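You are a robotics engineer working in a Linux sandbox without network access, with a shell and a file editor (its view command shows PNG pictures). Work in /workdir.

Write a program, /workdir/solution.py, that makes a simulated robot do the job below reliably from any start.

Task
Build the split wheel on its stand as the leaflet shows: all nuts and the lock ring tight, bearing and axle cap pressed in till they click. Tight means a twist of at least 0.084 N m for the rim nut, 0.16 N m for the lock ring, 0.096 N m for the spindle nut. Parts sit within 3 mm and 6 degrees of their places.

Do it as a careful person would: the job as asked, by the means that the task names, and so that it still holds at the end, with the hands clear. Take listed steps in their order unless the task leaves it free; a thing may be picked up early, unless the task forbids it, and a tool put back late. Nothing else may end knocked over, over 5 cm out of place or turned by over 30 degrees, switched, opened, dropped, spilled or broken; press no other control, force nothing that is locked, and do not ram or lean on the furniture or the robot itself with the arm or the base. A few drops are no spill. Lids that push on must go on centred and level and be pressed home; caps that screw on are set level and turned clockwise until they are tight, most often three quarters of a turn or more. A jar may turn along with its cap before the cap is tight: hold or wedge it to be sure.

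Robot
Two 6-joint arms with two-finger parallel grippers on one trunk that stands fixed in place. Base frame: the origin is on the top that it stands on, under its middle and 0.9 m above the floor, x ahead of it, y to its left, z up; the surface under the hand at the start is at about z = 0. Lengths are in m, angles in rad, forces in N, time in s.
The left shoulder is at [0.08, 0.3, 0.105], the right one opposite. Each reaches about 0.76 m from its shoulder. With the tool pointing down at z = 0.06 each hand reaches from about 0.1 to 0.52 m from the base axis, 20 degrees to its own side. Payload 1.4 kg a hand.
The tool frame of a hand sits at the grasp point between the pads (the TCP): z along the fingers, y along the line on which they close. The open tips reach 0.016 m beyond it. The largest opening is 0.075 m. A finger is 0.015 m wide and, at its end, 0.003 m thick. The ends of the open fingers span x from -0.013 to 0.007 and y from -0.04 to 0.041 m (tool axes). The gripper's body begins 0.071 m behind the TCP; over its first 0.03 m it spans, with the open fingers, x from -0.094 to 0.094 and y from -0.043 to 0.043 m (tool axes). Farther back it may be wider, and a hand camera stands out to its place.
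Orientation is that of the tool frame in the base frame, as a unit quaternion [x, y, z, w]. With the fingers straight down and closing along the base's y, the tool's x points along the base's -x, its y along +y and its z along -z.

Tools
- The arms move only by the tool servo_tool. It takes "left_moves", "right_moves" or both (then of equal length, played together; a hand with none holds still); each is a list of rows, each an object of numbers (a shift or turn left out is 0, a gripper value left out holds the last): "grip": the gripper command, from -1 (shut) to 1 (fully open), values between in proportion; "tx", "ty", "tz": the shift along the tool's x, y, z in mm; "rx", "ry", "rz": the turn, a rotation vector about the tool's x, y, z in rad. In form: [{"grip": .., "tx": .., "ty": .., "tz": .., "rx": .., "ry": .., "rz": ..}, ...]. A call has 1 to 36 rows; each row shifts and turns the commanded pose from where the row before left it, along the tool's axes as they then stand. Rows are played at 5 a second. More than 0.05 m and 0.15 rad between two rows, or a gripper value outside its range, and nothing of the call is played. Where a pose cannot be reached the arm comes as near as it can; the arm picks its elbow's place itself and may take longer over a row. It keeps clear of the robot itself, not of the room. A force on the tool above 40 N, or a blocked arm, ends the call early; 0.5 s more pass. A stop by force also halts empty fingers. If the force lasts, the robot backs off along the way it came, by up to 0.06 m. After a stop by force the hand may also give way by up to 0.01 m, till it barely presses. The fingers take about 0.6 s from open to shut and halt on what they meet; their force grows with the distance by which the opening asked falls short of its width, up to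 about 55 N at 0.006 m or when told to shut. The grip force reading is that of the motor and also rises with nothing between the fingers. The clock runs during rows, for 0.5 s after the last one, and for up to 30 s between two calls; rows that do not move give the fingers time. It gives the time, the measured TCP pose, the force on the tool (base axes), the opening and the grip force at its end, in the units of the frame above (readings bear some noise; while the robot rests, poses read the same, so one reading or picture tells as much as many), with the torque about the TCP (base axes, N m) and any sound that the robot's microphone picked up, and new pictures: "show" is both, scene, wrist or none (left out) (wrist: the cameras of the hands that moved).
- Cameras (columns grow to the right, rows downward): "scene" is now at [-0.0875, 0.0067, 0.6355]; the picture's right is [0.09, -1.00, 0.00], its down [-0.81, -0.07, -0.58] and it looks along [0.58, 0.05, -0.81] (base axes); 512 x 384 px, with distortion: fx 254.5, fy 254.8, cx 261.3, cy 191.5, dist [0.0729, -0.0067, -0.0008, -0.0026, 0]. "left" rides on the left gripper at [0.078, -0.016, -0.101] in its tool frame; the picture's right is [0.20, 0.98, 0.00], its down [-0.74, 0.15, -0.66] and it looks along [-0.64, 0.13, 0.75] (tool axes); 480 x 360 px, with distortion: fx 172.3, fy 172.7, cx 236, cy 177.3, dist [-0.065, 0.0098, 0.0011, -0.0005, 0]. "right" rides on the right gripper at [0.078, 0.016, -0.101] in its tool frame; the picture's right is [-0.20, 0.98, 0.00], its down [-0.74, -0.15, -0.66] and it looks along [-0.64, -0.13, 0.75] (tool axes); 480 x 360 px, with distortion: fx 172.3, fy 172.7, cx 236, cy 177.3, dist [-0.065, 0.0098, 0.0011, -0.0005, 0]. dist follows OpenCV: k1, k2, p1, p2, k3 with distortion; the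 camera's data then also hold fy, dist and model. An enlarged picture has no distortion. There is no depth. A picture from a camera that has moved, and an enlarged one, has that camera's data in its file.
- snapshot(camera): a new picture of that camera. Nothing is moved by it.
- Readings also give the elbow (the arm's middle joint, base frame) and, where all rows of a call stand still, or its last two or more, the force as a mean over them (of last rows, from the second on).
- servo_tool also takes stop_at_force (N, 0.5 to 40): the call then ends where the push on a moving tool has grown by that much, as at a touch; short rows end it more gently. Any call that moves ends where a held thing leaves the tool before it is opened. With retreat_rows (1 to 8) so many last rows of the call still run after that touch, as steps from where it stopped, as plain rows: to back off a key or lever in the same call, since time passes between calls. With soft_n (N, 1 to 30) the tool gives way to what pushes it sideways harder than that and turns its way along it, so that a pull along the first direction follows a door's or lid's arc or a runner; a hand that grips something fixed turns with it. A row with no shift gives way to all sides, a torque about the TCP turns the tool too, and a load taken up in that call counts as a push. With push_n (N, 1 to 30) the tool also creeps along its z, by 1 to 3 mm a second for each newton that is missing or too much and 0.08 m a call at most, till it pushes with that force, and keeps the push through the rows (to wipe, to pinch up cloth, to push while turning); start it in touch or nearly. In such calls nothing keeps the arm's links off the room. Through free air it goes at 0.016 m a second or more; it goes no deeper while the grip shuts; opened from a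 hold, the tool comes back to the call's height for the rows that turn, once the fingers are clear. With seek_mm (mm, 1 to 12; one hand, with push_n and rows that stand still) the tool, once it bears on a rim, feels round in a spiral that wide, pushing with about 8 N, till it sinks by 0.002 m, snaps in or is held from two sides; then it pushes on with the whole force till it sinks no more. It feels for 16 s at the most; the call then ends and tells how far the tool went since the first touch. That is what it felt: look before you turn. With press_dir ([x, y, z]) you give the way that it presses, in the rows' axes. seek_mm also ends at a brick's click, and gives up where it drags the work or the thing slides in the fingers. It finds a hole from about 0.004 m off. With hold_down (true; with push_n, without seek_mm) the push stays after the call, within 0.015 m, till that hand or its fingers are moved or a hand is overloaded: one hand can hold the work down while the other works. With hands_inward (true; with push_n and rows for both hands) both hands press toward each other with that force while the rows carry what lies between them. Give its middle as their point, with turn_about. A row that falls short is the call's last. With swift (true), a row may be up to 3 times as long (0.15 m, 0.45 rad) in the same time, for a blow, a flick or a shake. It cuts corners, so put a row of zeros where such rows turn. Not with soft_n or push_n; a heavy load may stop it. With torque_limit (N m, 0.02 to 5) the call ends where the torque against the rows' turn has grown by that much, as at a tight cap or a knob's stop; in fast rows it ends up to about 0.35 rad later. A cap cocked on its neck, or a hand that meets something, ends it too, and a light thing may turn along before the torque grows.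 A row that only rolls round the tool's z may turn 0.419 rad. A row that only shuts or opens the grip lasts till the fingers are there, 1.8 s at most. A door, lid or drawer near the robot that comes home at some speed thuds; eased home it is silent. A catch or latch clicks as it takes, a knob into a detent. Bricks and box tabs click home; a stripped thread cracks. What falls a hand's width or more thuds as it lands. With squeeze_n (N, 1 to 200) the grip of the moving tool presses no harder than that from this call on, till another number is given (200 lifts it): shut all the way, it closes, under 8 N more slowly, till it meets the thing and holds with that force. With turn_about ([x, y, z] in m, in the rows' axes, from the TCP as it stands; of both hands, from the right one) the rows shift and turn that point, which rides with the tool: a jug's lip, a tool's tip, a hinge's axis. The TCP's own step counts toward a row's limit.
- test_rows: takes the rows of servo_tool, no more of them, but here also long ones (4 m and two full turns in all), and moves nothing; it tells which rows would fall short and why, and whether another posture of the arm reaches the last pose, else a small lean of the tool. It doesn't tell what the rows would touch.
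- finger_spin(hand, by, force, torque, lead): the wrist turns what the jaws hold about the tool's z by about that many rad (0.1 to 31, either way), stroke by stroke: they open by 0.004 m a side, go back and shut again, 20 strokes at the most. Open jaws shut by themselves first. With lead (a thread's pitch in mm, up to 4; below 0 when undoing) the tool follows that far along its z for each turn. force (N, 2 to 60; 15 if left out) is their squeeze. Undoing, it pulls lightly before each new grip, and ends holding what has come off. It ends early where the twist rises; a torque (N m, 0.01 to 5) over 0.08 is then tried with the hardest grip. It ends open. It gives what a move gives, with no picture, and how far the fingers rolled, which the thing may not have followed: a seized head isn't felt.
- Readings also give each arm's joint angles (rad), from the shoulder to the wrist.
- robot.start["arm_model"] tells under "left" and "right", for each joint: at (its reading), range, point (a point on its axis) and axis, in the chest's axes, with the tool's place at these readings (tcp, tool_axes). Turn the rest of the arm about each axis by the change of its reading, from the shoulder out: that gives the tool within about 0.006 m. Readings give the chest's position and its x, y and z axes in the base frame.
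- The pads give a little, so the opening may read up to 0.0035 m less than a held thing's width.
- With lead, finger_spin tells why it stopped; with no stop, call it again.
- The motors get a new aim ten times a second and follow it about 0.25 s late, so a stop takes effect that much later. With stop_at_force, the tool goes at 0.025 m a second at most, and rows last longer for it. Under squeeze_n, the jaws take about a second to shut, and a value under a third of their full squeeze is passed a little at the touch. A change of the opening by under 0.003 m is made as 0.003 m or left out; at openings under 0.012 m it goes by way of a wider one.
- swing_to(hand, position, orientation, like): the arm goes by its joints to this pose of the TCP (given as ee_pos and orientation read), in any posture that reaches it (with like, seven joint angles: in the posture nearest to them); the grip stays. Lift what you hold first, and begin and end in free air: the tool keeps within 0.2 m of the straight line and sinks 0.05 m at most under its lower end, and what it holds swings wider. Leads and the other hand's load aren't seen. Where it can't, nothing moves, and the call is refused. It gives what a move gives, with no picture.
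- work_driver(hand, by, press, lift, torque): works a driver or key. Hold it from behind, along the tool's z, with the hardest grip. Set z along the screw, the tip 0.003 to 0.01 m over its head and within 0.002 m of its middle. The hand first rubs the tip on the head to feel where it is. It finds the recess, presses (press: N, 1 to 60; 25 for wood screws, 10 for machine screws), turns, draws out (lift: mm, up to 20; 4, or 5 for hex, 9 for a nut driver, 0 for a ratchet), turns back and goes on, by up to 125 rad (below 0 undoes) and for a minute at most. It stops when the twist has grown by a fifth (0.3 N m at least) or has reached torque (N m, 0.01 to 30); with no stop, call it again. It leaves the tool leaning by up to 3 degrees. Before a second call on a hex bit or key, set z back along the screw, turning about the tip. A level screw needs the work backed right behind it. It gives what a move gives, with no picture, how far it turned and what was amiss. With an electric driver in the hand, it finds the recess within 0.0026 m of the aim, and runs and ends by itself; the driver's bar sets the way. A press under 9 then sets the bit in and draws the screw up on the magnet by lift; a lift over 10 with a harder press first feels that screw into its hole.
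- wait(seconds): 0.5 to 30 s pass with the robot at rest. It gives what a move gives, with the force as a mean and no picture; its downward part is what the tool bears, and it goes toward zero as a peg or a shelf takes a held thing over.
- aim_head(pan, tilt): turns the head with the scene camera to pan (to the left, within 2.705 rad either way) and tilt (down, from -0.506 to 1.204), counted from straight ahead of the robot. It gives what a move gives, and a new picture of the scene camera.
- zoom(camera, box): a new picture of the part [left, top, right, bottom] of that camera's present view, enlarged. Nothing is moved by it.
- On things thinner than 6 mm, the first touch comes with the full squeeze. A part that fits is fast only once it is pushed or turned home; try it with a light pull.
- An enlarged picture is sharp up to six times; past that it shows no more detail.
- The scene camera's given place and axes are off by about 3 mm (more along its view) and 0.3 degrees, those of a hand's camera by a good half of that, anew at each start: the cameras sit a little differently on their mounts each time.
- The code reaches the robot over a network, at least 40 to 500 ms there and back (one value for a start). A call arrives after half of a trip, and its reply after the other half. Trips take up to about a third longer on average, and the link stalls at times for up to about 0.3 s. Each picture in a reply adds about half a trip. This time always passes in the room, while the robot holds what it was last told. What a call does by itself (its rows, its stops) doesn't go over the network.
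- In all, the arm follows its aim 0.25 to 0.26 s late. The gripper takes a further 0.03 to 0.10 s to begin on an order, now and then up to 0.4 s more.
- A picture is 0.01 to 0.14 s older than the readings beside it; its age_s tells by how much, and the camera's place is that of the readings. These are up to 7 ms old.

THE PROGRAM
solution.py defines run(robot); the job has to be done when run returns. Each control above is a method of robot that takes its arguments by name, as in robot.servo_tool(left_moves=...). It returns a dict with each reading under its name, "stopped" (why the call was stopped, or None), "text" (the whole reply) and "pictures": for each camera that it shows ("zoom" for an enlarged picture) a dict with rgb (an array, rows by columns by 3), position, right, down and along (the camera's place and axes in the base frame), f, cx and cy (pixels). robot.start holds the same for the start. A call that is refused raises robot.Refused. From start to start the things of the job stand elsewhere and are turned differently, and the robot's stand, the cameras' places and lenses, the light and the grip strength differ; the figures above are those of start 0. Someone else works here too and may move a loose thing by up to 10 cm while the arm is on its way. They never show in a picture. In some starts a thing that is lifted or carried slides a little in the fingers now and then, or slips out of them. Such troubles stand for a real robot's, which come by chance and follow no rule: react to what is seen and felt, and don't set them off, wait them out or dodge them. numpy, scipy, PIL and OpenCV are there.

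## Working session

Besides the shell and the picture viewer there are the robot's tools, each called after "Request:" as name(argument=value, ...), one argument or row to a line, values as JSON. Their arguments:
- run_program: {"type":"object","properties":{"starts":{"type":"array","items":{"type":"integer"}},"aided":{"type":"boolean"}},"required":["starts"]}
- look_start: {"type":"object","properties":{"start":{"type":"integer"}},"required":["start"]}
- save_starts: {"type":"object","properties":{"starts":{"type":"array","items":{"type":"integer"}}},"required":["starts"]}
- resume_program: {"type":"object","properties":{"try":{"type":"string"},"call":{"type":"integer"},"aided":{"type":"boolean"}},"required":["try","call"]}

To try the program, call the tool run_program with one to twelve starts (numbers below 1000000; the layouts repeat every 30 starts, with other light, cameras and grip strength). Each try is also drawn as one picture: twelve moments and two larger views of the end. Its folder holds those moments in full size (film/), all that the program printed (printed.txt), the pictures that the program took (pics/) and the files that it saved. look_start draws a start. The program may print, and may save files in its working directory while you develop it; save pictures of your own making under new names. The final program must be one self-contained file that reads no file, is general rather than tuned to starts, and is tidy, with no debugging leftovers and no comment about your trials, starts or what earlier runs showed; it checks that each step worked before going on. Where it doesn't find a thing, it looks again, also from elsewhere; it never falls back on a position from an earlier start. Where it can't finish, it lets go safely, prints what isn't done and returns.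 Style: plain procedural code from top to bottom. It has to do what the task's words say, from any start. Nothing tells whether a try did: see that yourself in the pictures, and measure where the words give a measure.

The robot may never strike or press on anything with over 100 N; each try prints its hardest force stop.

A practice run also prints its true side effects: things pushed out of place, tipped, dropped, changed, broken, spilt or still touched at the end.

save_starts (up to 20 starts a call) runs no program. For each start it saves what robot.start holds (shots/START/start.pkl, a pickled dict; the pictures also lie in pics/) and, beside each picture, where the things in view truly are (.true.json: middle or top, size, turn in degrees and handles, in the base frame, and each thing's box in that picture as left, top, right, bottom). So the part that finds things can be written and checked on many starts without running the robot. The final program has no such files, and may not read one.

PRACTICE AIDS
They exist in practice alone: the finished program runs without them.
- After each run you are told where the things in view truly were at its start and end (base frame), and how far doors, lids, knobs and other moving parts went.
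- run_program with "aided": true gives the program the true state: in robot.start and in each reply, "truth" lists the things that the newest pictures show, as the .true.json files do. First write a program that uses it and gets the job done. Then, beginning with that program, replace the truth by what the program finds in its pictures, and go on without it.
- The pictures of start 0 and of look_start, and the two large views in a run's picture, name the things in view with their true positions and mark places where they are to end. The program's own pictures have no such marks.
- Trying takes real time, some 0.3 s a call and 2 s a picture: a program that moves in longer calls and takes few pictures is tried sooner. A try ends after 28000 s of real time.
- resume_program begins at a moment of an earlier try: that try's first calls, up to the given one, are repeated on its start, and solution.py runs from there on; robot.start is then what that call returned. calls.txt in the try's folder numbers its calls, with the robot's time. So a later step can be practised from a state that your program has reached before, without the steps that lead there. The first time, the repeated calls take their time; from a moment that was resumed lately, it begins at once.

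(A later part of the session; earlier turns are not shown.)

Request:
run_program(
  starts=[30,31,32,33,34,35,36,37,38,39,40,41],
  aided=true,
)

```text
start 30: the program ran to its end; ended at 1400 s after 781 calls; force stops 0; side effects: none; picture: runs/016_start30/film.png
truly, at the start (base frame, m): solid tyre middle [0.324, 0.294, 0.028], turned -90.0 degrees; outer rim middle [0.352, -0.178, 0.019], turned -90.0 degrees; rim washer middle [0.272, 0.422, 0.019], turned -90.0 degrees; rim washer middle [0.312, 0.422, 0.019], turned -90.0 degrees; rim washer middle [0.352, 0.422, 0.019], turned -90.0 degrees; disc spacer middle [0.244, -0.01, 0.013], turned -90.0 degrees; brake rotor middle [0.262, -0.279, 0.024], turned -90.0 degrees; spacer tube middle [0.24, -0.158, 0.028], turned -90.0 degrees; axle spacer middle [0.308, -0.07, 0.014], turned -90.0 degrees; wide washer middle [0.23, 0.176, 0.02], turned -90.0 degrees; rim nut middle [0.36, -0.018, 0.014], turned -90.0 degrees; rim nut middle [0.36, -0.062, 0.014], turned -90.0 degrees; rim nut middle [0.402, -0.018, 0.014], turned -90.0 degrees; rim nut middle [0.402, -0.062, 0.014], turned -90.0 degrees; lock ring middle [0.244, -0.08, 0.014], turned -90.0 degrees; hub bearing middle [0.308, -0.022, 0.013], turned -90.0 degrees
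truly, at the end (base frame, m): solid tyre middle [0.314, 0.093, 0.047], turned -120.0 degrees; outer rim middle [0.314, 0.093, 0.069], turned -91.0 degrees; rim washer middle [0.35, 0.128, 0.069], turned -166.0 degrees; rim washer middle [0.279, 0.128, 0.069], turned -91.0 degrees; rim washer middle [0.348, 0.057, 0.069], turned -166.0 degrees; brake rotor middle [0.314, 0.092, 0.09], turned -59.0 degrees; axle spacer middle [0.313, 0.093, 0.11], turned -61.0 degrees; wide washer middle [0.314, 0.093, 0.117], turned -90.0 degrees; rim nut middle [0.35, 0.127, 0.075], turned -120.0 degrees; rim nut middle [0.278, 0.057, 0.075], turned -125.0 degrees; lock ring middle [0.314, 0.092, 0.1], turned -81.0 degrees; hub bearing middle [0.314, 0.092, 0.101], turned -151.0 degrees; spindle nut middle [0.314, 0.092, 0.123], turned 75.0 degrees; axle cap middle [0.314, 0.092, 0.135], turned -90.0 degrees; wheel hub bearing middle [0.26, -0.56, 0.041], slid to 0.0 (shut 0.0, open 0.007); wheel hub bearing middle [0.32, -0.47, 0.041], slid to 0.0 (shut 0.0, open 0.007)
truly, parts that move: wheel hub bearing slides from 0 (shut) to 7 (open) mm: 0 at the start, 0 to 0 on the way, 0 at the end
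end 781 1400.0

start 31: the program ran to its end; ended at 1735 s after 771 calls; force stops 0; side effects: none; picture: runs/016_start31/film.png
truly, at the start (base frame, m): solid tyre middle [0.324, 0.294, 0.028], turned -90.0 degrees; outer rim middle [0.352, -0.178, 0.019], turned -90.0 degrees; rim washer middle [0.272, 0.422, 0.019], turned -90.0 degrees; rim washer middle [0.312, 0.422, 0.019], turned -90.0 degrees; rim washer middle [0.352, 0.422, 0.019], turned -90.0 degrees; disc spacer middle [0.244, -0.01, 0.013], turned -90.0 degrees; brake rotor middle [0.262, -0.279, 0.024], turned -90.0 degrees; spacer tube middle [0.24, -0.158, 0.028], turned -90.0 degrees; axle spacer middle [0.308, -0.07, 0.014], turned -90.0 degrees; wide washer middle [0.23, 0.176, 0.02], turned -90.0 degrees; rim nut middle [0.36, -0.018, 0.014], turned -90.0 degrees; rim nut middle [0.36, -0.062, 0.014], turned -90.0 degrees; rim nut middle [0.402, -0.018, 0.014], turned -90.0 degrees; rim nut middle [0.402, -0.062, 0.014], turned -90.0 degrees; lock ring middle [0.244, -0.08, 0.014], turned -90.0 degrees; hub bearing middle [0.308, -0.022, 0.013], turned -90.0 degrees
truly, at the end (base frame, m): solid tyre middle [0.314, 0.093, 0.047], turned -89.0 degrees; outer rim middle [0.314, 0.093, 0.069], turned -91.0 degrees; rim washer middle [0.35, 0.128, 0.069], turned -169.0 degrees; rim washer middle [0.278, 0.058, 0.069], turned -170.0 degrees; rim washer middle [0.348, 0.057, 0.069], turned -167.0 degrees; brake rotor middle [0.314, 0.093, 0.09], turned -58.0 degrees; axle spacer middle [0.313, 0.093, 0.11], turned -45.0 degrees; wide washer middle [0.314, 0.093, 0.117], turned -120.0 degrees; rim nut middle [0.35, 0.127, 0.075], turned -135.0 degrees; lock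 ring middle [0.314, 0.092, 0.1], turned -7.0 degrees; hub bearing middle [0.314, 0.092, 0.101], turned -102.0 degrees; spindle nut middle [0.314, 0.092, 0.123], turned 60.0 degrees; axle cap middle [0.314, 0.092, 0.135], turned -90.0 degrees; wheel hub bearing middle [0.26, -0.56, 0.041], slid to 0.0 (shut 0.0, open 0.007); wheel hub bearing middle [0.32, -0.47, 0.041], slid to 0.0 (shut 0.0, open 0.007); wheel hub middle [0.26, -0.56, 0.019], turned 0.0 degrees
truly, parts that move: wheel hub bearing slides from 0 (shut) to 7 (open) mm: 0 at the start, 0 to 0 on the way, 0 at the end
end 771 1734.7

start 32: the program ran to its end; ended at 1642 s after 764 calls; force stops 0; side effects: none; picture: runs/016_start32/film.png
truly, at the start (base frame, m): solid tyre middle [0.324, 0.294, 0.028], turned -90.0 degrees; outer rim middle [0.352, -0.178, 0.019], turned -90.0 degrees; rim washer middle [0.272, 0.422, 0.019], turned -90.0 degrees; rim washer middle [0.312, 0.422, 0.019], turned -90.0 degrees; rim washer middle [0.352, 0.422, 0.019], turned -90.0 degrees; rim washer middle [0.392, 0.422, 0.019], turned -90.0 degrees; disc spacer middle [0.244, -0.01, 0.013], turned -90.0 degrees; brake rotor middle [0.262, -0.279, 0.024], turned -90.0 degrees; spacer tube middle [0.24, -0.158, 0.028], turned -90.0 degrees; axle spacer middle [0.308, -0.07, 0.014], turned -90.0 degrees; wide washer middle [0.23, 0.176, 0.02], turned -90.0 degrees; rim nut middle [0.36, -0.062, 0.014], turned -90.0 degrees; rim nut middle [0.402, -0.018, 0.014], turned -90.0 degrees; rim nut middle [0.402, -0.062, 0.014], turned -90.0 degrees; lock ring middle [0.244, -0.08, 0.014], turned -90.0 degrees; hub bearing middle [0.308, -0.022, 0.013], turned -90.0 degrees
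truly, at the end (base frame, m): solid tyre middle [0.314, 0.093, 0.047], turned -121.0 degrees; outer rim middle [0.314, 0.093, 0.069], turned -91.0 degrees; rim washer middle [0.349, 0.057, 0.069], turned 133.0 degrees; rim washer middle [0.279, 0.128, 0.069], turned -95.0 degrees; rim washer middle [0.35, 0.127, 0.069], turned -150.0 degrees; rim washer middle [0.278, 0.058, 0.069], turned 163.0 degrees; brake rotor middle [0.315, 0.093, 0.09], turned -59.0 degrees; axle spacer middle [0.314, 0.093, 0.11], turned -76.0 degrees; wide washer middle [0.314, 0.092, 0.117], turned -90.0 degrees; rim nut middle [0.278, 0.058, 0.075], turned -121.0 degrees; rim nut middle [0.35, 0.127, 0.075], turned -116.0 degrees; lock ring middle [0.314, 0.092, 0.1], turned -36.0 degrees; hub bearing middle [0.314, 0.092, 0.101], turned -121.0 degrees; spindle nut middle [0.314, 0.092, 0.123], turned 15.0 degrees; axle cap middle [0.314, 0.092, 0.135], turned -90.0 degrees; wheel hub bearing middle [0.26, -0.56, 0.041], slid to 0.0 (shut 0.0, open 0.007)
truly, parts that move: wheel hub bearing slides from 0 (shut) to 7 (open) mm: 0 at the start, 0 to 0 on the way, 0 at the end
end 764 1642.3

start 33: the program ran to its end; ended at 1542 s after 747 calls; force stops 0; side effects: none; picture: runs/016_start33/film.png
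truly, at the start (base frame, m): solid tyre middle [0.324, 0.294, 0.028], turned -90.0 degrees; outer rim middle [0.352, -0.178, 0.019], turned -90.0 degrees; rim washer middle [0.272, 0.422, 0.019], turned -90.0 degrees; rim washer middle [0.312, 0.422, 0.019], turned -90.0 degrees; rim washer middle [0.352, 0.422, 0.019], turned -90.0 degrees; disc spacer middle [0.244, -0.01, 0.013], turned -90.0 degrees; brake rotor middle [0.262, -0.279, 0.024], turned -90.0 degrees; spacer tube middle [0.24, -0.158, 0.028], turned -90.0 degrees; axle spacer middle [0.308, -0.07, 0.014], turned -90.0 degrees; wide washer middle [0.23, 0.176, 0.02], turned -90.0 degrees; rim nut middle [0.36, -0.062, 0.014], turned -90.0 degrees; rim nut middle [0.402, -0.018, 0.014], turned -90.0 degrees; rim nut middle [0.402, -0.062, 0.014], turned -90.0 degrees; lock ring middle [0.244, -0.08, 0.014], turned -90.0 degrees; hub bearing middle [0.308, -0.022, 0.013], turned -90.0 degrees; spindle nut middle [0.219, 0.114, 0.014], turned -90.0 degrees
truly, at the end (base frame, m): solid tyre middle [0.314, 0.093, 0.047], turned -90.0 degrees; outer rim middle [0.314, 0.092, 0.069], turned -91.0 degrees; rim washer middle [0.35, 0.127, 0.069], turned -167.0 degrees; rim washer middle [0.349, 0.056, 0.069], turned -180.0 degrees; rim washer middle [0.279, 0.128, 0.069], turned -92.0 degrees; brake rotor middle [0.314, 0.092, 0.091], turned -57.0 degrees; axle spacer middle [0.314, 0.093, 0.11], turned -75.0 degrees; wide washer middle [0.314, 0.093, 0.117], turned -121.0 degrees; rim nut middle [0.35, 0.127, 0.075], turned -115.0 degrees; lock ring middle [0.314, 0.092, 0.1], turned 24.0 degrees; hub bearing middle [0.314, 0.092, 0.101], turned -120.0 degrees; spindle nut middle [0.314, 0.092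, 0.123], turned 74.0 degrees; axle cap middle [0.314, 0.092, 0.135], turned -90.0 degrees; wheel hub bearing middle [0.26, -0.56, 0.041], slid to 0.0 (shut 0.0, open 0.007); wheel hub bearing middle [0.32, -0.47, 0.041], slid to 0.0 (shut 0.0, open 0.007); wheel hub middle [0.26, -0.56, 0.019], turned 0.0 degrees
truly, parts that move: wheel hub bearing slides from 0 (shut) to 7 (open) mm: 0 at the start, 0 to 0 on the way, 0 at the end
end 747 1542.2

start 34: the program ran to its end; ended at 1482 s after 754 calls; force stops 0; side effects: none; picture: runs/016_start34/film.png
truly, at the start (base frame, m): solid tyre middle [0.324, 0.294, 0.028], turned -90.0 degrees; outer rim middle [0.352, -0.178, 0.019], turned -90.0 degrees; rim washer middle [0.272, 0.422, 0.019], turned -90.0 degrees; rim washer middle [0.312, 0.422, 0.019], turned -90.0 degrees; rim washer middle [0.352, 0.422, 0.019], turned -90.0 degrees; rim washer middle [0.392, 0.422, 0.019], turned -90.0 degrees; disc spacer middle [0.244, -0.01, 0.013], turned -90.0 degrees; brake rotor middle [0.262, -0.279, 0.024], turned -90.0 degrees; spacer tube middle [0.24, -0.158, 0.028], turned -90.0 degrees; axle spacer middle [0.308, -0.07, 0.014], turned -90.0 degrees; wide washer middle [0.23, 0.176, 0.02], turned -90.0 degrees; rim nut middle [0.36, -0.018, 0.014], turned -90.0 degrees; rim nut middle [0.36, -0.062, 0.014], turned -90.0 degrees; rim nut middle [0.402, -0.018, 0.014], turned -90.0 degrees; rim nut middle [0.402, -0.062, 0.014], turned -90.0 degrees; lock ring middle [0.244, -0.08, 0.014], turned -90.0 degrees
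truly, at the end (base frame, m): solid tyre middle [0.314, 0.093, 0.047], turned -121.0 degrees; outer rim middle [0.314, 0.093, 0.069], turned -91.0 degrees; rim washer middle [0.349, 0.057, 0.069], turned 133.0 degrees; rim washer middle [0.278, 0.058, 0.069], turned -166.0 degrees; rim washer middle [0.35, 0.127, 0.069], turned -151.0 degrees; rim washer middle [0.279, 0.128, 0.069], turned -121.0 degrees; brake rotor middle [0.315, 0.092, 0.09], turned -58.0 degrees; axle spacer middle [0.314, 0.093, 0.11], turned -75.0 degrees; wide washer middle [0.314, 0.093, 0.117], turned -75.0 degrees; rim nut middle [0.279, 0.128, 0.075], turned 12.0 degrees; rim nut middle [0.278, 0.057, 0.075], turned -114.0 degrees; rim nut middle [0.35, 0.127, 0.075], turned -123.0 degrees; lock ring middle [0.314, 0.092, 0.1], turned -36.0 degrees; hub bearing middle [0.314, 0.092, 0.101], turned -124.0 degrees; spindle nut middle [0.314, 0.092, 0.123], turned 15.0 degrees; axle cap middle [0.314, 0.092, 0.135], turned -90.0 degrees
end 754 1481.9

start 35: the program ran to its end; ended at 1348 s after 752 calls; force stops 0; side effects: none; picture: runs/016_start35/film.png
truly, at the start (base frame, m): solid tyre middle [0.324, 0.294, 0.028], turned -90.0 degrees; outer rim middle [0.352, -0.178, 0.019], turned -90.0 degrees; rim washer middle [0.272, 0.422, 0.019], turned -90.0 degrees; rim washer middle [0.312, 0.422, 0.019], turned -90.0 degrees; rim washer middle [0.352, 0.422, 0.019], turned -90.0 degrees; disc spacer middle [0.244, -0.01, 0.013], turned -90.0 degrees; brake rotor middle [0.262, -0.279, 0.024], turned -90.0 degrees; spacer tube middle [0.24, -0.158, 0.028], turned -90.0 degrees; axle spacer middle [0.308, -0.07, 0.014], turned -90.0 degrees; wide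 washer middle [0.23, 0.176, 0.02], turned -90.0 degrees; rim nut middle [0.36, -0.018, 0.014], turned -90.0 degrees; rim nut middle [0.36, -0.062, 0.014], turned -90.0 degrees; rim nut middle [0.402, -0.018, 0.014], turned -90.0 degrees; rim nut middle [0.402, -0.062, 0.014], turned -90.0 degrees; lock ring middle [0.244, -0.08, 0.014], turned -90.0 degrees; hub bearing middle [0.308, -0.022, 0.013], turned -90.0 degrees
truly, at the end (base frame, m): solid tyre middle [0.314, 0.093, 0.047], turned -121.0 degrees; outer rim middle [0.314, 0.093, 0.069], turned -91.0 degrees; rim washer middle [0.35, 0.127, 0.069], turned -166.0 degrees; rim washer middle [0.28, 0.128, 0.069], turned -94.0 degrees; rim washer middle [0.349, 0.057, 0.069], turned 148.0 degrees; brake rotor middle [0.314, 0.093, 0.091], turned -78.0 degrees; axle spacer middle [0.314, 0.093, 0.11], turned -77.0 degrees; wide washer middle [0.314, 0.093, 0.117], turned -90.0 degrees; rim nut middle [0.278, 0.057, 0.075], turned -52.0 degrees; rim nut middle [0.279, 0.128, 0.075], turned -106.0 degrees; rim nut middle [0.35, 0.127, 0.075], turned -120.0 degrees; lock ring middle [0.314, 0.092, 0.1], turned -36.0 degrees; hub bearing middle [0.314, 0.092, 0.101], turned -132.0 degrees; spindle nut middle [0.314, 0.092, 0.123], turned 75.0 degrees; axle cap middle [0.314, 0.092, 0.135], turned -91.0 degrees; wheel hub bearing middle [0.26, -0.56, 0.041], slid to 0.0 (shut 0.0, open 0.007)
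truly, parts that move: wheel hub bearing slides from 0 (shut) to 7 (open) mm: 0 at the start, 0 to 0 on the way, 0 at the end
end 752 1348.5

start 36: the program ran to its end; ended at 1514 s after 750 calls; force stops 0; side effects: none; picture: runs/016_start36/film.png
truly, at the start (base frame, m): solid tyre middle [0.324, 0.294, 0.028], turned -90.0 degrees; outer rim middle [0.352, -0.178, 0.019], turned -90.0 degrees; rim washer middle [0.272, 0.422, 0.019], turned -90.0 degrees; rim washer middle [0.312, 0.422, 0.019], turned -90.0 degrees; rim washer middle [0.352, 0.422, 0.019], turned -90.0 degrees; rim washer middle [0.392, 0.422, 0.019], turned -90.0 degrees; disc spacer middle [0.244, -0.01, 0.013], turned -90.0 degrees; brake rotor middle [0.262, -0.279, 0.024], turned -90.0 degrees; spacer tube middle [0.24, -0.158, 0.028], turned -90.0 degrees; axle spacer middle [0.308, -0.07, 0.014], turned -90.0 degrees; wide washer middle [0.23, 0.176, 0.02], turned -90.0 degrees; rim nut middle [0.36, -0.018, 0.014], turned -90.0 degrees; rim nut middle [0.36, -0.062, 0.014], turned -90.0 degrees; rim nut middle [0.402, -0.018, 0.014], turned -90.0 degrees; rim nut middle [0.402, -0.062, 0.014], turned -90.0 degrees; lock ring middle [0.244, -0.08, 0.014], turned -90.0 degrees
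truly, at the end (base frame, m): solid tyre middle [0.314, 0.092, 0.047], turned -88.0 degrees; outer rim middle [0.314, 0.093, 0.069], turned -91.0 degrees; rim washer middle [0.279, 0.128, 0.069], turned -91.0 degrees; rim washer middle [0.279, 0.058, 0.069], turned 179.0 degrees; rim washer middle [0.349, 0.057, 0.069], turned -151.0 degrees; rim washer middle [0.35, 0.128, 0.069], turned 150.0 degrees; brake rotor middle [0.314, 0.092, 0.09], turned -59.0 degrees; axle spacer middle [0.314, 0.093, 0.11], turned -75.0 degrees; wide washer middle [0.314, 0.093, 0.117], turned -121.0 degrees; rim nut middle [0.278, 0.058, 0.075], turned -119.0 degrees; rim nut middle [0.35, 0.127, 0.075], turned -120.0 degrees; lock ring middle [0.314, 0.092, 0.1], turned 21.0 degrees; hub bearing middle [0.314, 0.092, 0.101], turned -121.0 degrees; spindle nut middle [0.314, 0.092, 0.123], turned 75.0 degrees; axle cap middle [0.314, 0.092, 0.135], turned -88.0 degrees; wheel hub bearing middle [0.26, -0.56, 0.041], slid to 0.0 (shut 0.0, open 0.007)
truly, parts that move: wheel hub bearing slides from 0 (shut) to 7 (open) mm: 0 at the start, 0 to 0 on the way, 0 at the end
end 750 1513.9

start 37: the program ran to its end; ended at 1510 s after 838 calls; force stops 0; side effects: none; picture: runs/016_start37/film.png
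truly, at the start (base frame, m): solid tyre middle [0.324, 0.294, 0.028], turned -90.0 degrees; outer rim middle [0.352, -0.178, 0.019], turned -90.0 degrees; rim washer middle [0.272, 0.422, 0.019], turned -90.0 degrees; rim washer middle [0.312, 0.422, 0.019], turned -90.0 degrees; rim washer middle [0.352, 0.422, 0.019], turned -90.0 degrees; rim washer middle [0.392, 0.422, 0.019], turned -90.0 degrees; disc spacer middle [0.244, -0.01, 0.013], turned -90.0 degrees; brake rotor middle [0.262, -0.279, 0.024], turned -90.0 degrees; spacer tube middle [0.24, -0.158, 0.028], turned -90.0 degrees; axle spacer middle [0.308, -0.07, 0.014], turned -90.0 degrees; wide washer middle [0.23, 0.176, 0.02], turned -90.0 degrees; rim nut middle [0.36, -0.062, 0.014], turned -90.0 degrees; rim nut middle [0.402, -0.018, 0.014], turned -90.0 degrees; rim nut middle [0.402, -0.062, 0.014], turned -90.0 degrees; lock ring middle [0.244, -0.08, 0.014], turned -90.0 degrees; hub bearing middle [0.308, -0.022, 0.013], turned -90.0 degrees
truly, at the end (base frame, m): solid tyre middle [0.314, 0.092, 0.047], turned -122.0 degrees; outer rim middle [0.314, 0.093, 0.069], turned -91.0 degrees; rim washer middle [0.279, 0.128, 0.069], turned -92.0 degrees; rim washer middle [0.35, 0.128, 0.069], turned -151.0 degrees; rim washer middle [0.278, 0.058, 0.069], turned -151.0 degrees; rim washer middle [0.349, 0.056, 0.069], turned 118.0 degrees; brake rotor middle [0.315, 0.092, 0.091], turned -58.0 degrees; axle spacer middle [0.314, 0.093, 0.11], turned -76.0 degrees; wide washer middle [0.314, 0.093, 0.117], turned -90.0 degrees; rim nut middle [0.279, 0.128, 0.075], turned -122.0 degrees; rim nut middle [0.35, 0.127, 0.075], turned -115.0 degrees; lock ring middle [0.314, 0.092, 0.1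], turned -36.0 degrees; hub bearing middle [0.314, 0.092, 0.101], turned -121.0 degrees; spindle nut middle [0.314, 0.092, 0.123], turned 15.0 degrees; axle cap middle [0.314, 0.092, 0.135], turned -90.0 degrees; wheel hub bearing middle [0.26, -0.56, 0.041], slid to 0.0 (shut 0.0, open 0.007)
truly, parts that move: wheel hub bearing slides from 0 (shut) to 7 (open) mm: 0 at the start, 0 to 0 on the way, 0 at the end
end 838 1510.4

start 38: the program ran to its end; ended at 1668 s after 881 calls; force stops 0; side effects: none; picture: runs/016_start38/film.png
truly, at the start (base frame, m): solid tyre middle [0.324, 0.294, 0.028], turned -90.0 degrees; outer rim middle [0.352, -0.178, 0.019], turned -90.0 degrees; rim washer middle [0.272, 0.422, 0.019], turned -90.0 degrees; rim washer middle [0.312, 0.422, 0.019], turned -90.0 degrees; rim washer middle [0.352, 0.422, 0.019], turned -90.0 degrees; disc spacer middle [0.244, -0.01, 0.013], turned -90.0 degrees; brake rotor middle [0.262, -0.279, 0.024], turned -90.0 degrees; spacer tube middle [0.24, -0.158, 0.028], turned -90.0 degrees; axle spacer middle [0.308, -0.07, 0.014], turned -90.0 degrees; wide washer middle [0.23, 0.176, 0.02], turned -90.0 degrees; rim nut middle [0.36, -0.062, 0.014], turned -90.0 degrees; rim nut middle [0.402, -0.018, 0.014], turned -90.0 degrees; rim nut middle [0.402, -0.062, 0.014], turned -90.0 degrees; lock ring middle [0.244, -0.08, 0.014], turned -90.0 degrees; hub bearing middle [0.308, -0.022, 0.013], turned -90.0 degrees; spindle nut middle [0.219, 0.114, 0.014], turned -90.0 degrees
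truly, at the end (base frame, m): solid tyre middle [0.314, 0.092, 0.047], turned -89.0 degrees; outer rim middle [0.314, 0.093, 0.069], turned -91.0 degrees; rim washer middle [0.279, 0.128, 0.069], turned -92.0 degrees; rim washer middle [0.35, 0.127, 0.069], turned -166.0 degrees; rim washer middle [0.349, 0.056, 0.069], turned -166.0 degrees; brake rotor middle [0.314, 0.093, 0.091], turned -15.0 degrees; axle spacer middle [0.314, 0.093, 0.11], turned -76.0 degrees; wide washer middle [0.314, 0.093, 0.117], turned -121.0 degrees; rim nut middle [0.278, 0.058, 0.075], turned 3.0 degrees; rim nut middle [0.35, 0.127, 0.075], turned -43.0 degrees; rim nut middle [0.349, 0.057, 0.075], turned -82.0 degrees; lock ring middle [0.314, 0.092, 0.1], turned -77.0 degrees; hub bearing middle [0.314, 0.092, 0.101], turned -120.0 degrees; spindle nut middle [0.314, 0.092, 0.123], turned -45.0 degrees; axle cap middle [0.314, 0.092, 0.135], turned -90.0 degrees; wheel hub bearing middle [0.26, -0.56, 0.041], slid to 0.0 (shut 0.0, open 0.007)
truly, parts that move: wheel hub bearing slides from 0 (shut) to 7 (open) mm: 0 at the start, 0 to 0 on the way, 0 at the end
end 881 1668.0

start 39: the program ran to its end; ended at 1626 s after 850 calls; force stops 0; side effects: none; picture: runs/016_start39/film.png
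truly, at the start (base frame, m): solid tyre middle [0.324, 0.294, 0.028], turned -90.0 degrees; outer rim middle [0.352, -0.178, 0.019], turned -90.0 degrees; rim washer middle [0.272, 0.422, 0.019], turned -90.0 degrees; rim washer middle [0.312, 0.422, 0.019], turned -90.0 degrees; rim washer middle [0.352, 0.422, 0.019], turned -90.0 degrees; rim washer middle [0.392, 0.422, 0.019], turned -90.0 degrees; disc spacer middle [0.244, -0.01, 0.013], turned -90.0 degrees; brake rotor middle [0.262, -0.279, 0.024], turned -90.0 degrees; spacer tube middle [0.24, -0.158, 0.028], turned -90.0 degrees; axle spacer middle [0.308, -0.07, 0.014], turned -90.0 degrees; wide washer middle [0.23, 0.176, 0.02], turned -90.0 degrees; rim nut middle [0.36, -0.062, 0.014], turned -90.0 degrees; rim nut middle [0.402, -0.018, 0.014], turned -90.0 degrees; rim nut middle [0.402, -0.062, 0.014], turned -90.0 degrees; lock ring middle [0.244, -0.08, 0.014], turned -90.0 degrees; hub bearing middle [0.308, -0.022, 0.013], turned -90.0 degrees
truly, at the end (base frame, m): solid tyre middle [0.314, 0.093, 0.047], turned -120.0 degrees; outer rim middle [0.314, 0.092, 0.069], turned -91.0 degrees; rim washer middle [0.35, 0.127, 0.069], turned 179.0 degrees; rim washer middle [0.278, 0.058, 0.069], turned -167.0 degrees; rim washer middle [0.28, 0.128, 0.069], turned -92.0 degrees; rim washer middle [0.348, 0.057, 0.069], turned -137.0 degrees; brake rotor middle [0.314, 0.093, 0.09], turned -15.0 degrees; axle spacer middle [0.314, 0.093, 0.11], turned -75.0 degrees; wide washer middle [0.314, 0.093, 0.117], turned -75.0 degrees; rim nut middle [0.35, 0.127, 0.075], turned -17.0 degrees; rim nut middle [0.349, 0.056, 0.075], turned -97.0 degrees; rim nut middle [0.278, 0.057, 0.075],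 turned -120.0 degrees; lock ring middle [0.314, 0.092, 0.1], turned -51.0 degrees; hub bearing middle [0.314, 0.092, 0.101], turned -120.0 degrees; spindle nut middle [0.314, 0.092, 0.123], turned 15.0 degrees; axle cap middle [0.314, 0.092, 0.135], turned -75.0 degrees
end 850 1625.8

start 40: the program ran to its end; ended at 1411 s after 781 calls; force stops 0; side effects: none; picture: runs/016_start40/film.png
truly, at the start (base frame, m): solid tyre middle [0.324, 0.294, 0.028], turned -90.0 degrees; outer rim middle [0.352, -0.178, 0.019], turned -90.0 degrees; rim washer middle [0.272, 0.422, 0.019], turned -90.0 degrees; rim washer middle [0.312, 0.422, 0.019], turned -90.0 degrees; rim washer middle [0.352, 0.422, 0.019], turned -90.0 degrees; rim washer middle [0.392, 0.422, 0.019], turned -90.0 degrees; disc spacer middle [0.244, -0.01, 0.013], turned -90.0 degrees; brake rotor middle [0.262, -0.279, 0.024], turned -90.0 degrees; spacer tube middle [0.24, -0.158, 0.028], turned -90.0 degrees; axle spacer middle [0.308, -0.07, 0.014], turned -90.0 degrees; wide washer middle [0.23, 0.176, 0.02], turned -90.0 degrees; rim nut middle [0.36, -0.018, 0.014], turned -90.0 degrees; rim nut middle [0.36, -0.062, 0.014], turned -90.0 degrees; rim nut middle [0.402, -0.018, 0.014], turned -90.0 degrees; rim nut middle [0.402, -0.062, 0.014], turned -90.0 degrees; lock ring middle [0.244, -0.08, 0.014], turned -90.0 degrees
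truly, at the end (base frame, m): solid tyre middle [0.314, 0.093, 0.047], turned -121.0 degrees; outer rim middle [0.314, 0.093, 0.069], turned -90.0 degrees; rim washer middle [0.279, 0.128, 0.069], turned -91.0 degrees; rim washer middle [0.35, 0.127, 0.069], turned -166.0 degrees; rim washer middle [0.348, 0.057, 0.069], turned -151.0 degrees; rim washer middle [0.278, 0.058, 0.069], turned 150.0 degrees; brake rotor middle [0.314, 0.093, 0.09], turned -58.0 degrees; axle spacer middle [0.314, 0.093, 0.11], turned -76.0 degrees; wide washer middle [0.314, 0.093, 0.117], turned -121.0 degrees; rim nut middle [0.35, 0.127, 0.075], turned -116.0 degrees; rim nut middle [0.278, 0.058, 0.075], turned -123.0 degrees; lock ring middle [0.314, 0.092, 0.1], turned -37.0 degrees; hub bearing middle [0.314, 0.092, 0.101], turned -122.0 degrees; spindle nut middle [0.314, 0.092, 0.123], turned 75.0 degrees; axle cap middle [0.314, 0.092, 0.135], turned -89.0 degrees; wheel hub bearing middle [0.26, -0.56, 0.041], slid to 0.0 (shut 0.0, open 0.007)
truly, parts that move: wheel hub bearing slides from 0 (shut) to 7 (open) mm: 0 at the start, 0 to 0 on the way, 0 at the end
end 781 1410.5

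start 41: the program ran to its end; ended at 1495 s after 786 calls; force stops 0; side effects: none; picture: runs/016_start41/film.png
truly, at the start (base frame, m): solid tyre middle [0.324, 0.294, 0.028], turned -90.0 degrees; outer rim middle [0.352, -0.178, 0.019], turned -90.0 degrees; rim washer middle [0.272, 0.422, 0.019], turned -90.0 degrees; rim washer middle [0.312, 0.422, 0.019], turned -90.0 degrees; rim washer middle [0.352, 0.422, 0.019], turned -90.0 degrees; disc spacer middle [0.244, -0.01, 0.013], turned -90.0 degrees; brake rotor middle [0.262, -0.279, 0.024], turned -90.0 degrees; spacer tube middle [0.24, -0.158, 0.028], turned -90.0 degrees; axle spacer middle [0.308, -0.07, 0.014], turned -90.0 degrees; wide washer middle [0.23, 0.176, 0.02], turned -90.0 degrees; rim nut middle [0.36, -0.018, 0.014], turned -90.0 degrees; rim nut middle [0.36, -0.062, 0.014], turned -90.0 degrees; rim nut middle [0.402, -0.018, 0.014], turned -90.0 degrees; rim nut middle [0.402, -0.062, 0.014], turned -90.0 degrees; lock ring middle [0.244, -0.08, 0.014], turned -90.0 degrees; hub bearing middle [0.308, -0.022, 0.013], turned -90.0 degrees
truly, at the end (base frame, m): solid tyre middle [0.313, 0.093, 0.047], turned -88.0 degrees; outer rim middle [0.314, 0.093, 0.069], turned -91.0 degrees; rim washer middle [0.278, 0.058, 0.069], turned -166.0 degrees; rim washer middle [0.349, 0.057, 0.069], turned -167.0 degrees; rim washer middle [0.35, 0.127, 0.069], turned -166.0 degrees; brake rotor middle [0.314, 0.092, 0.09], turned -15.0 degrees; axle spacer middle [0.315, 0.092, 0.11], turned -60.0 degrees; wide washer middle [0.314, 0.092, 0.117], turned -108.0 degrees; rim nut middle [0.35, 0.127, 0.075], turned -46.0 degrees; rim nut middle [0.349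, 0.057, 0.075], turned -94.0 degrees; lock ring middle [0.314, 0.092, 0.1], turned -6.0 degrees; hub bearing middle [0.314, 0.092, 0.101], turned -120.0 degrees; spindle nut middle [0.314, 0.092, 0.123], turned 90.0 degrees; axle cap middle [0.314, 0.092, 0.135], turned -76.0 degrees; wheel hub bearing middle [0.26, -0.56, 0.041], slid to 0.0 (shut 0.0, open 0.007); wheel hub middle [0.26, -0.56, 0.019], turned 0.0 degrees
truly, parts that move: wheel hub bearing slides from 0 (shut) to 7 (open) mm: 0 at the start, 0 to 0 on the way, 0 at the end
end 786 1495.0
```

```bash
cd /workdir; python3 an.py 016 | grep '==\|\[\|{' | grep -v 'snap' | cut -c1-260; cat tw.py; python3 tw.py 016 | cut -c1-220 | head -90
```

```text
== runs/016_start30
  34   60 tyre          43s look13 loc1 hi1 lu2 l0/1.6 [36 it is not where it was.] l10/1.6
== runs/016_start31
== runs/016_start32
== runs/016_start33
 443  932 brake rotor   83s look15 hi2 loc1 unpl2 lu2 l42/3.2 {455  in row 10 (left hand): the held thing left the tool; the commanded po} [455 it slipped out of the finger] l22/2.0
== runs/016_start34
== runs/016_start35
  18   31 spindle nut   42s shift2 look9 hi2 loc1 {26  in row 6 (left hand): the held thing left the tool; the commanded pos} [26 it slipped out of the finger]
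== runs/016_start36
== runs/016_start37
== runs/016_start38
  18   33 spindle nut   95s shift3 look14 loc2 far2 hi2 mv1 [20 it is not where it was.] [41 the fingers did not get hold]
== runs/016_start39
  32   62 rim washer    22s shift1 look2 loc1 [34 it is not where it was.]
== runs/016_start40
== runs/016_start41
 314  566 rim nut      191s look22 loc2 shift1 far2 hi6 lu1 str12 tig1 l35/4.1 [316 it is not where it was.] [327 it is not where it was.] r16/3.4
import sys,glob,re
for d in sorted(glob.glob(f'runs/{sys.argv[1]}_start*'),key=lambda s:int(s.split('start')[1])):
    on=False;out=''
    for l in open(d+'/log.txt'):
        if 'SCREW_DOWN' in l: on=True;out=d[-7:]+' '+l.split()[0]+' '+l.split()[3][:4]+':'
        if not on: continue
        m=re.search(r"> [lr] (\d+) (\{.*?\})?.*?Tq \[(.*?)\] w ([\d.]+) gf ([\d.]+)",l)
        if m and m[2] and "'swift': True" not in m[2] or (m and 'stopped' in l): out+=' %s%s(%s)'%('S' if 'stopped' in l else 'L' if int(m[1])>8 else 't' if int(m[1])>3 else '',m[3].split()[2],m[4])
        if '=screw_down' in l or 'PRINT' in l: on=False;print(out,'|',re.sub(r'.*off \[\S+ \S+ (\S+).*?(TRUTH.*)?$',r'h \1 \2',l.strip())[:90])
start30 183 rim: t0.03(11.9) L0.09(12.2) t0.03(12.0) L0.03(12.2) t-0.01(12.0) S-0.03(12.3) 0.16(12.0) 0.23(12.0) 0.28(12.0) | h 0.37 TRUTH [349.0 127.0 75.0] t0 y-121.0
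start30 260 rim: t-0.01(12.0) L0.05(12.5) t0.02(11.9) L0.02(12.2) t0.01(12.0) S-0.03(12.5) 0.12(12.2) 0.23(12.3) 0.25(12.3) 0.25(12.3) 0.33(12.3) | h -0.24 TRUTH [278.0 57.0 75.0] t0 y-125.0
start30 326 rim: t0.03(12.0) L0.02(12.2) t0.02(11.9) S-0.03(12.0) 0.15(11.9) 0.24(11.9) 0.47(11.9) | h -0.14 TRUTH [279.0 128.0 75.0] t0 y85.0
start30 421 rim: t0.00(12.0) L0.04(12.2) t0.05(12.0) S-0.05(12.2) 0.16(12.0) 0.28(12.0) | h 0.12 TRUTH [349.0 57.0 75.0] t0 y-27.0
start30 541 lock: S-0.02(46.1) 0.03(46.1) 0.04(46.1) S-0.04(45.8) 0.02(45.8) 0.03(45.8) S-0.01(46.1) 0.02(46.1) 0.01(46.1) t0.06(45.6) L0.07(45.6) t0.07(45.6) S-0.14(45.6) 0.23(45.6) 0.57(45.6) | h 0.78 TRUTH [314.0 92.0
start30 713 spin: t0.01(16.1) S0.00(16.5) 0.52(16.2) | h 0.89 TRUTH
start31 184 rim: t0.01(12.2) L0.02(12.4) t0.02(12.1) L0.03(12.4) t0.06(12.1) S-0.01(12.4) 0.09(12.2) 0.14(12.2) 0.19(12.2) 0.18(12.2) 0.28(12.2) | h -0.35 TRUTH [350.0 127.0 75.0] t0 y-135.0
start31 261 rim: t0.01(12.1) L0.00(12.4) t0.01(12.1) L0.06(12.4) t0.00(12.1) L0.03(12.4) t0.01(12.1) S-0.07(12.4) 0.22(12.1) 0.32(12.1) | h 0.26 TRUTH [278.0 57.0 75.0] t0 y-114.0
start31 344 rim: t-0.01(11.9) L0.02(12.1) t0.06(11.9) L0.03(12.2) t0.01(11.9) S-0.07(12.1) 0.12(11.9) 0.18(11.9) 0.30(11.9) | h 0.04 TRUTH [279.0 128.0 75.0] t0 y88.0
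start31 404 rim: t0.00(12.1) L0.03(12.2) t0.02(12.1) L0.04(12.2) t0.01(12.1) S-0.05(12.2) 0.17(11.9) 0.34(12.1) | h 0.18 TRUTH [349.0 57.0 75.0] t0 y-29.0
start31 521 lock: S-0.05(46.2) 0.07(46.2) 0.00(46.2) t0.07(46.2) L0.09(46.2) t0.01(46.2) S-0.16(46.2) 0.33(46.2) 0.32(46.2) 0.64(46.2) | h 0.60 TRUTH [314.0 92.0 100.0] t0 y-7.0
start31 698 spin: t0.01(16.0) S-0.11(16.2) 0.21(16.0) 0.58(16.2) | h 0.64 TRUTH [314.0 92.0 123.0] t0 y60.0
start32 170 rim: t0.03(12.1) L0.05(12.4) t0.01(11.9) L0.02(12.2) t0.02(11.9) L-0.02(12.2) t-0.01(11.9) S-0.04(12.2) 0.13(11.9) 0.27(11.9) | h 0.34 TRUTH [350.0 127.0 75.0] t0 y-116.0
start32 240 rim: t0.00(11.9) L0.02(12.1) t0.04(11.9) L0.00(12.2) t0.01(11.9) S-0.03(12.2) 0.13(11.9) 0.21(11.9) 0.21(12.1) 0.38(12.1) | h -0.24 TRUTH [278.0 57.0 75.0] t0 y-121.0
start32 303 rim: t0.00(11.9) L0.01(12.1) t0.01(11.9) S-0.04(12.2) 0.18(12.2) 0.16(12.6) 0.18(13.0) 0.15(13.3) 0.17(13.5) t0.18(12.2) 0.15(12.4) 0.25(12.8) 0.39(12.8) | h 0.28 TRUTH [279.0 128.0 75.0] t0 y14.0
start32 378 rim: t0.01(12.1) L0.04(12.4) t0.01(11.9) L0.03(12.2) t0.06(12.1) L0.03(12.4) t-0.02(11.9) S-0.07(12.2) 0.16(11.9) 0.22(11.9) 0.35(12.1) | h 0.53 TRUTH [349.0 56.0 75.0] t0 y-77.0
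start32 500 lock: S-0.10(45.9) 0.03(45.9) 0.07(45.9) S-0.02(45.7) 0.02(45.7) 0.04(45.7) S0.01(46.3) 0.03(46.3) 0.01(46.3) S-0.03(46.4) 0.01(46.4) 0.04(46.4) S0.01(46.3) 0.05(46.3) 0.05(46.3) t0.06(46.3) L0.08(46.3) t0.07
start32 692 spin: t0.05(16.0) S-0.05(16.4) 0.19(16.0) 0.54(16.2) | h 0.58 TRUTH
start33 176 rim: t0.00(12.2) L0.00(12.5) t0.03(11.8) L0.03(12.2) t0.04(11.8) S-0.08(12.2) 0.24(11.8) 0.28(11.8) | h 0.29 TRUTH [350.0 127.0 75.0] t0 y-116.0
start33 235 rim: t0.05(12.2) L-0.01(12.2) t0.01(12.2) S-0.07(12.5) 0.17(12.2) 0.19(12.2) 0.39(12.2) | h -0.12 TRUTH [278.0 57.0 75.0] t0 y1.0
start33 302 rim: t0.02(11.8) L0.04(12.2) t-0.03(11.8) L-0.01(12.2) t0.03(11.8) S-0.07(12.2) 0.16(12.2) 0.23(11.8) 0.25(12.2) 0.31(12.2) | h -0.20 TRUTH [279.0 128.0 75.0] t0 y-124.0
start33 361 rim: t0.02(12.2) L0.02(12.5) t0.04(12.2) L0.04(12.2) t0.05(12.2) S-0.02(12.5) 0.12(12.2) 0.31(12.2) | h 0.20 TRUTH [349.0 56.0 75.0] t0 y-15.0
start33 507 lock: S-0.01(46.1) 0.03(46.1) 0.04(46.1) S-0.02(45.8) 0.00(45.8) 0.04(45.8) t0.01(45.8) L0.07(45.8) t0.01(45.8) S-0.16(45.8) 0.28(45.8) 0.30(45.8) 0.46(45.8) | h 0.83 TRUTH [314.0 92.0 100.0] t0 y24.0
start33 669 spin: t0.01(16.0) S-0.11(16.3) 0.20(16.0) 0.29(16.0) | h 0.62 TRUTH
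start34 172 rim: t0.02(11.8) L0.02(12.2) t-0.01(11.8) L0.05(12.2) t0.08(11.8) S-0.04(12.2) 0.10(12.2) 0.20(12.2) 0.21(12.2) 0.30(12.2) | h 0.29 TRUTH [350.0 127.0 75.0] t0 y-123.0
start34 242 rim: t-0.03(12.2) L0.01(12.5) t0.02(12.2) L-0.01(12.5) t0.03(12.2) L-0.02(12.5) t0.02(12.2) S0.00(12.5) 0.12(12.2) 0.26(12.2) | h 0.17 TRUTH [278.0 57.0 75.0] t0 y-115.0
start34 332 rim: t-0.03(11.8) L0.01(12.2) t0.02(11.8) S-0.04(12.2) 0.16(11.8) 0.19(12.2) 0.28(12.2) | h -0.34 TRUTH [279.0 128.0 75.0] t0 y12.0
start34 405 rim: t0.02(12.2) L0.03(12.2) t0.01(11.8) L0.02(12.2) t0.00(11.8) S-0.06(12.2) 0.24(11.8) 0.18(11.8) 0.38(11.8) | h 0.37 TRUTH [349.0 57.0 75.0] t0 y-77.0
start34 523 lock: S-0.03(46.1) 0.04(46.1) 0.07(46.1) t0.01(45.8) L0.02(45.8) t-0.01(45.8) S-0.18(45.8) 0.31(45.8) 0.53(45.8) | h 0.79 TRUTH [314.0 92.0 100.0] t0 y-36.0
start34 685 spin: t-0.01(16.0) S-0.07(16.3) 0.51(16.0) | h 0.69 TRUTH
start35 187 rim: t0.03(12.0) L0.03(12.2) t0.00(12.0) L0.02(12.2) t0.01(12.0) L0.05(12.2) t0.00(12.0) S-0.08(12.2) 0.12(12.0) 0.23(12.0) 0.29(12.0) | h 0.57 TRUTH [350.0 127.0 75.0] t0 y-121.0
start35 246 rim: t0.04(12.0) L0.02(12.2) t-0.01(12.0) L0.03(12.2) t-0.02(12.2) S0.01(12.5) 0.11(12.2) 0.13(12.2) 0.30(12.5) | h -0.34 TRUTH [278.0 57.0 75.0] t0 y-52.0
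start35 316 rim: t0.06(12.0) L0.00(12.2) t0.01(12.0) L0.00(12.2) t0.04(12.0) S-0.04(12.2) 0.14(12.0) 0.24(12.2) 0.28(12.2) | h 0.16 TRUTH [279.0 128.0 75.0] t0 y-106.0
start35 395 rim: t0.01(12.0) L0.02(12.2) t0.00(12.2) L0.01(12.5) t0.01(12.0) S-0.14(12.2) 0.19(12.0) 0.26(12.0) | h 0.31 TRUTH [349.0 56.0 75.0] t0 y-45.0
start35 506 lock: S-0.03(46.3) 0.09(46.3) 0.06(46.3) S-0.08(46.3) 0.07(46.3) 0.09(46.3) S0.06(46.3) 0.04(46.3) 0.04(46.3) S-0.06(46.3) 0.07(46.3) 0.09(46.3) S0.01(46.0) 0.05(46.0) 0.08(46.0) S-0.01(46.0) 0.02(46.0) 0.09(
start35 682 spin: t0.03(16.1) S-0.07(16.4) 0.19(16.1) 0.60(16.1) | h 0.57 TRUTH
start36 184 rim: t0.01(11.9) L0.04(12.2) t0.02(11.9) L0.01(12.2) t0.03(11.9) S-0.02(12.2) 0.14(11.9) 0.21(11.9) 0.28(12.0) | h 0.36 TRUTH [350.0 127.0 75.0] t0 y-121.0
start36 244 rim: t0.06(12.0) L-0.01(12.3) t0.05(12.0) L0.01(12.3) t0.01(12.0) L0.05(12.3) t0.00(12.0) S-0.09(12.3) 0.15(12.0) 0.25(12.0) 0.35(12.0) | h 0.32 TRUTH [278.0 57.0 75.0] t0 y-120.0
start36 321 rim: t0.04(11.9) L0.04(12.0) t0.00(12.0) S-0.09(12.5) 0.15(12.0) 0.34(12.0) | h -0.25 TRUTH [279.0 128.0 75.0] t0 y17.0
start36 380 rim: t-0.02(11.9) L0.03(12.2) t0.00(12.0) S-0.04(12.5) 0.23(12.0) 0.24(12.0) 0.41(12.0) | h 0.74 TRUTH [349.0 56.0 75.0] t0 y-31.0
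start36 495 lock: S-0.02(45.8) 0.03(45.6) 0.04(45.6) t0.06(45.9) L0.04(45.9) t0.02(45.6) S-0.25(45.8) 0.20(45.8) 0.28(45.8) 0.58(45.6) | h 0.82 TRUTH [314.0 92.0 100.0] t0 y21.0
start36 668 spin: t0.03(16.1) S-0.04(16.4) 0.59(16.2) | h 0.91 TRUTH
start37 192 rim: t-0.03(12.0) L0.02(12.0) t0.04(12.0) L0.03(12.2) t0.05(12.0) S-0.04(12.0) 0.24(12.0) 0.29(12.0) | h 0.34 TRUTH [349.0 127.0 75.0] t0 y-115.0
start37 277 rim: t0.02(12.0) L0.04(12.2) t-0.01(12.0) L-0.01(12.4) t-0.01(12.0) L0.02(12.2) t-0.01(12.2) S-0.05(12.4) 0.14(12.2) 0.26(12.2) | h 0.27 TRUTH [278.0 57.0 75.0] t0 y-55.0
start37 372 rim: t0.02(12.0) L0.02(12.4) t0.01(12.0) S-0.09(12.0) 0.12(12.0) 0.15(12.0) 0.26(12.0) | h -0.61 TRUTH [279.0 128.0 75.0] t0 y-122.0
start37 449 rim: t0.01(12.0) L0.02(12.0) t0.04(12.0) S-0.02(12.4) 0.20(12.0) 0.23(12.2) 0.29(12.4) | h 0.59 TRUTH [349.0 56.0 75.0] t0 y-43.0
start37 579 lock: S-0.06(45.8) 0.03(45.8) 0.01(45.8) S-0.03(46.0) 0.05(46.0) 0.03(46.0) S-0.03(45.6) 0.04(45.6) 0.01(45.6) S-0.09(45.6) 0.06(45.8) 0.04(45.8) t0.03(46.2) L0.24(46.2) 0.21(46.2) 0.32(46.2) 0.57(46.2) | h 0
start37 760 spin: t0.06(16.0) S-0.04(16.4) 0.61(16.4) | h 0.86 TRUTH
start38 224 rim: t0.01(12.0) L0.05(12.2) t0.05(12.2) L0.01(12.3) t0.00(12.0) S-0.05(12.2) 0.14(12.0) 0.15(12.0) 0.29(12.0) | h 0.32 TRUTH [350.0 127.0 75.0] t0 y-44.0
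start38 315 rim: S-0.01(12.5) 0.03(12.2) 0.02(12.2) t0.06(12.2) L0.02(12.3) t0.01(12.2) L0.04(12.3) t0.00(12.2) L0.01(12.3) t0.03(12.2) S-0.02(12.3) 0.14(12.2) 0.18(12.5) 0.21(12.7) 0.21(13.1) 0.34(13.1) | h -0.90 TRUTH 
start38 408 rim: t0.01(12.0) L0.00(12.2) t-0.01(12.0) L0.01(12.2) t0.01(12.2) S0.00(12.3) 0.11(12.2) 0.19(12.2) 0.25(12.2) 0.47(12.3) | h -0.02 TRUTH [279.0 128.0 75.0] t0 y-124.0
start38 483 rim: t0.05(12.2) L0.00(12.3) t0.02(12.2) S-0.10(12.3) 0.29(12.2) | h 0.34 TRUTH [349.0 56.0 75.0] t0 y-83.0
start38 627 lock: S-0.02(45.8) 0.06(45.8) 0.01(45.8) S-0.04(45.8) 0.01(45.8) 0.01(45.8) t0.05(46.0) L0.05(46.0) t0.02(46.0) S-0.16(46.0) 0.21(46.0) 0.55(46.0) | h 0.58 TRUTH [314.0 92.0 100.0] t0 y-77.0
start38 800 spin: t0.03(16.1) L0.01(16.3) t0.00(16.1) S-0.05(16.3) 0.35(16.1) | h 0.51 TRUTH
start39 207 rim: t0.05(12.0) L0.04(12.2) t0.02(12.1) L0.05(12.3) t-0.02(12.0) S-0.03(12.2) 0.21(12.0) 0.24(12.0) 0.25(12.0) 0.42(12.1) | h 0.13 TRUTH [350.0 127.0 75.0] t0 y-17.0
start39 282 rim: t0.00(12.0) L0.02(12.2) t0.06(12.0) L0.02(12.2) t0.02(12.1) S-0.05(12.3) 0.16(12.1) 0.21(12.1) 0.24(12.1) 0.43(12.2) | h -0.36 TRUTH [278.0 57.0 75.0] t0 y-121.0
start39 358 rim: t0.00(12.0) L-0.01(12.2) t0.00(12.0) L0.00(12.1) t-0.02(12.0) S-0.03(12.1) 0.17(12.0) 0.29(12.0) | h -0.23 TRUTH [279.0 128.0 75.0] t0 y-40.0
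start39 438 rim: t-0.02(12.0) L0.01(12.3) t0.01(12.0) S-0.02(12.3) 0.15(12.0) 0.23(12.1) 0.22(12.1) 0.38(12.1) | h 0.38 TRUTH [349.0 56.0 75.0] t0 y-97.0
start39 580 lock: S-0.09(45.9) 0.02(45.9) 0.03(45.9) S-0.04(45.6) 0.03(45.6) 0.05(45.6) t0.04(45.8) L0.03(45.8) t0.01(45.6) L0.05(45.6) t0.07(46.3) S-0.12(46.3) 0.29(46.3) 0.28(46.3) 0.71(46.3) | h 0.67 TRUTH [314.0 92.0
start39 763 spin: t0.02(16.0) L0.03(16.3) t0.04(15.9) S-0.12(16.3) 0.16(15.9) 0.49(16.0) | h 0.45 TRUTH
start40 194 rim: t0.00(12.1) L0.00(12.1) t-0.01(12.1) L0.04(12.1) t0.03(11.9) S-0.02(12.1) 0.25(12.1) 0.30(12.1) | h 0.19 TRUTH [350.0 127.0 75.0] t0 y-116.0
start40 254 rim: t0.07(12.1) L0.07(12.3) t0.03(12.1) L0.03(12.3) t0.03(12.1) L0.02(12.3) t0.02(12.1) S-0.02(12.3) 0.18(12.1) 0.23(12.1) 0.21(12.1) 0.31(12.3) | h 0.38 TRUTH [278.0 57.0 75.0] t0 y-123.0
start40 343 rim: t0.00(11.9) L0.02(12.1) t0.02(12.1) L-0.02(12.3) t0.00(11.9) S-0.06(12.1) 0.19(11.9) 0.25(12.1) 0.43(12.1) | h -0.22 TRUTH [279.0 128.0 75.0] t0 y12.0
start40 405 rim: t0.02(12.1) L-0.02(12.1) t-0.03(11.9) L0.04(12.1) t0.03(12.1) S-0.04(12.1) 0.21(12.1) 0.23(12.1) 0.30(12.1) | h 0.37 TRUTH [349.0 56.0 75.0] t0 y-32.0
start40 516 lock: S-0.04(46.0) 0.06(46.0) 0.03(46.0) S-0.08(46.0) 0.04(46.0) 0.04(46.0) S-0.02(46.0) 0.07(46.0) 0.05(46.0) S0.02(45.8) 0.03(45.8) 0.03(45.8) t0.01(46.2) L0.09(46.2) t0.09(46.2) S-0.16(46.2) 0.28(46.2) 0.5
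start40 708 spin: t0.01(16.1) S-0.10(16.3) 0.11(16.1) 0.14(16.1) 0.57(16.3) | h 0.43 TRUTH
start41 182 rim: t0.00(12.0) L0.05(12.5) t0.05(12.0) L0.00(12.5) t0.05(12.0) S-0.07(12.2) 0.20(12.0) 0.20(12.0) 0.31(12.0) | h 0.26 TRUTH [350.0 127.0 75.0] t0 y-46.0
start41 272 rim: t-0.01(12.0) L0.00(12.0) t0.03(12.0) L0.03(12.2) t0.05(12.0) S-0.04(12.2) 0.13(12.0) 0.21(12.0) 0.23(12.0) 0.40(12.0) | h -0.45 TRUTH [278.0 57.0 75.0] t0 y1.0
start41 364 rim: t0.04(12.0) L0.02(12.2) t-0.01(12.0) S-0.03(12.2) 0.14(12.0) 0.20(12.0) 0.30(12.0) | h 0.16 TRUTH [279.0 128.0 75.0] t0 y-137.0
start41 426 rim: t0.04(12.0) L0.02(12.5) t0.03(12.0) S-0.08(12.2) 0.20(12.0) 0.24(12.0) 0.38(12.0) | h 0.40 TRUTH [349.0 56.0 75.0] t0 y-94.0
start41 533 lock: S0.01(45.8) 0.04(45.8) 0.07(45.8) S-0.02(45.8) 0.02(45.8) 0.00(45.8) S0.03(45.6) 0.07(45.6) 0.05(45.6) S-0.05(46.3) 0.10(46.3) 0.02(46.3) t0.05(46.3) L0.01(46.3) t0.02(46.3) S-0.08(46.3) 0.34(46.3) 0.54
start41 713 spin: t0.01(16.1) S-0.14(16.3) 0.22(16.1) 0.52(16.3) | h 0.57 TRUTH
```

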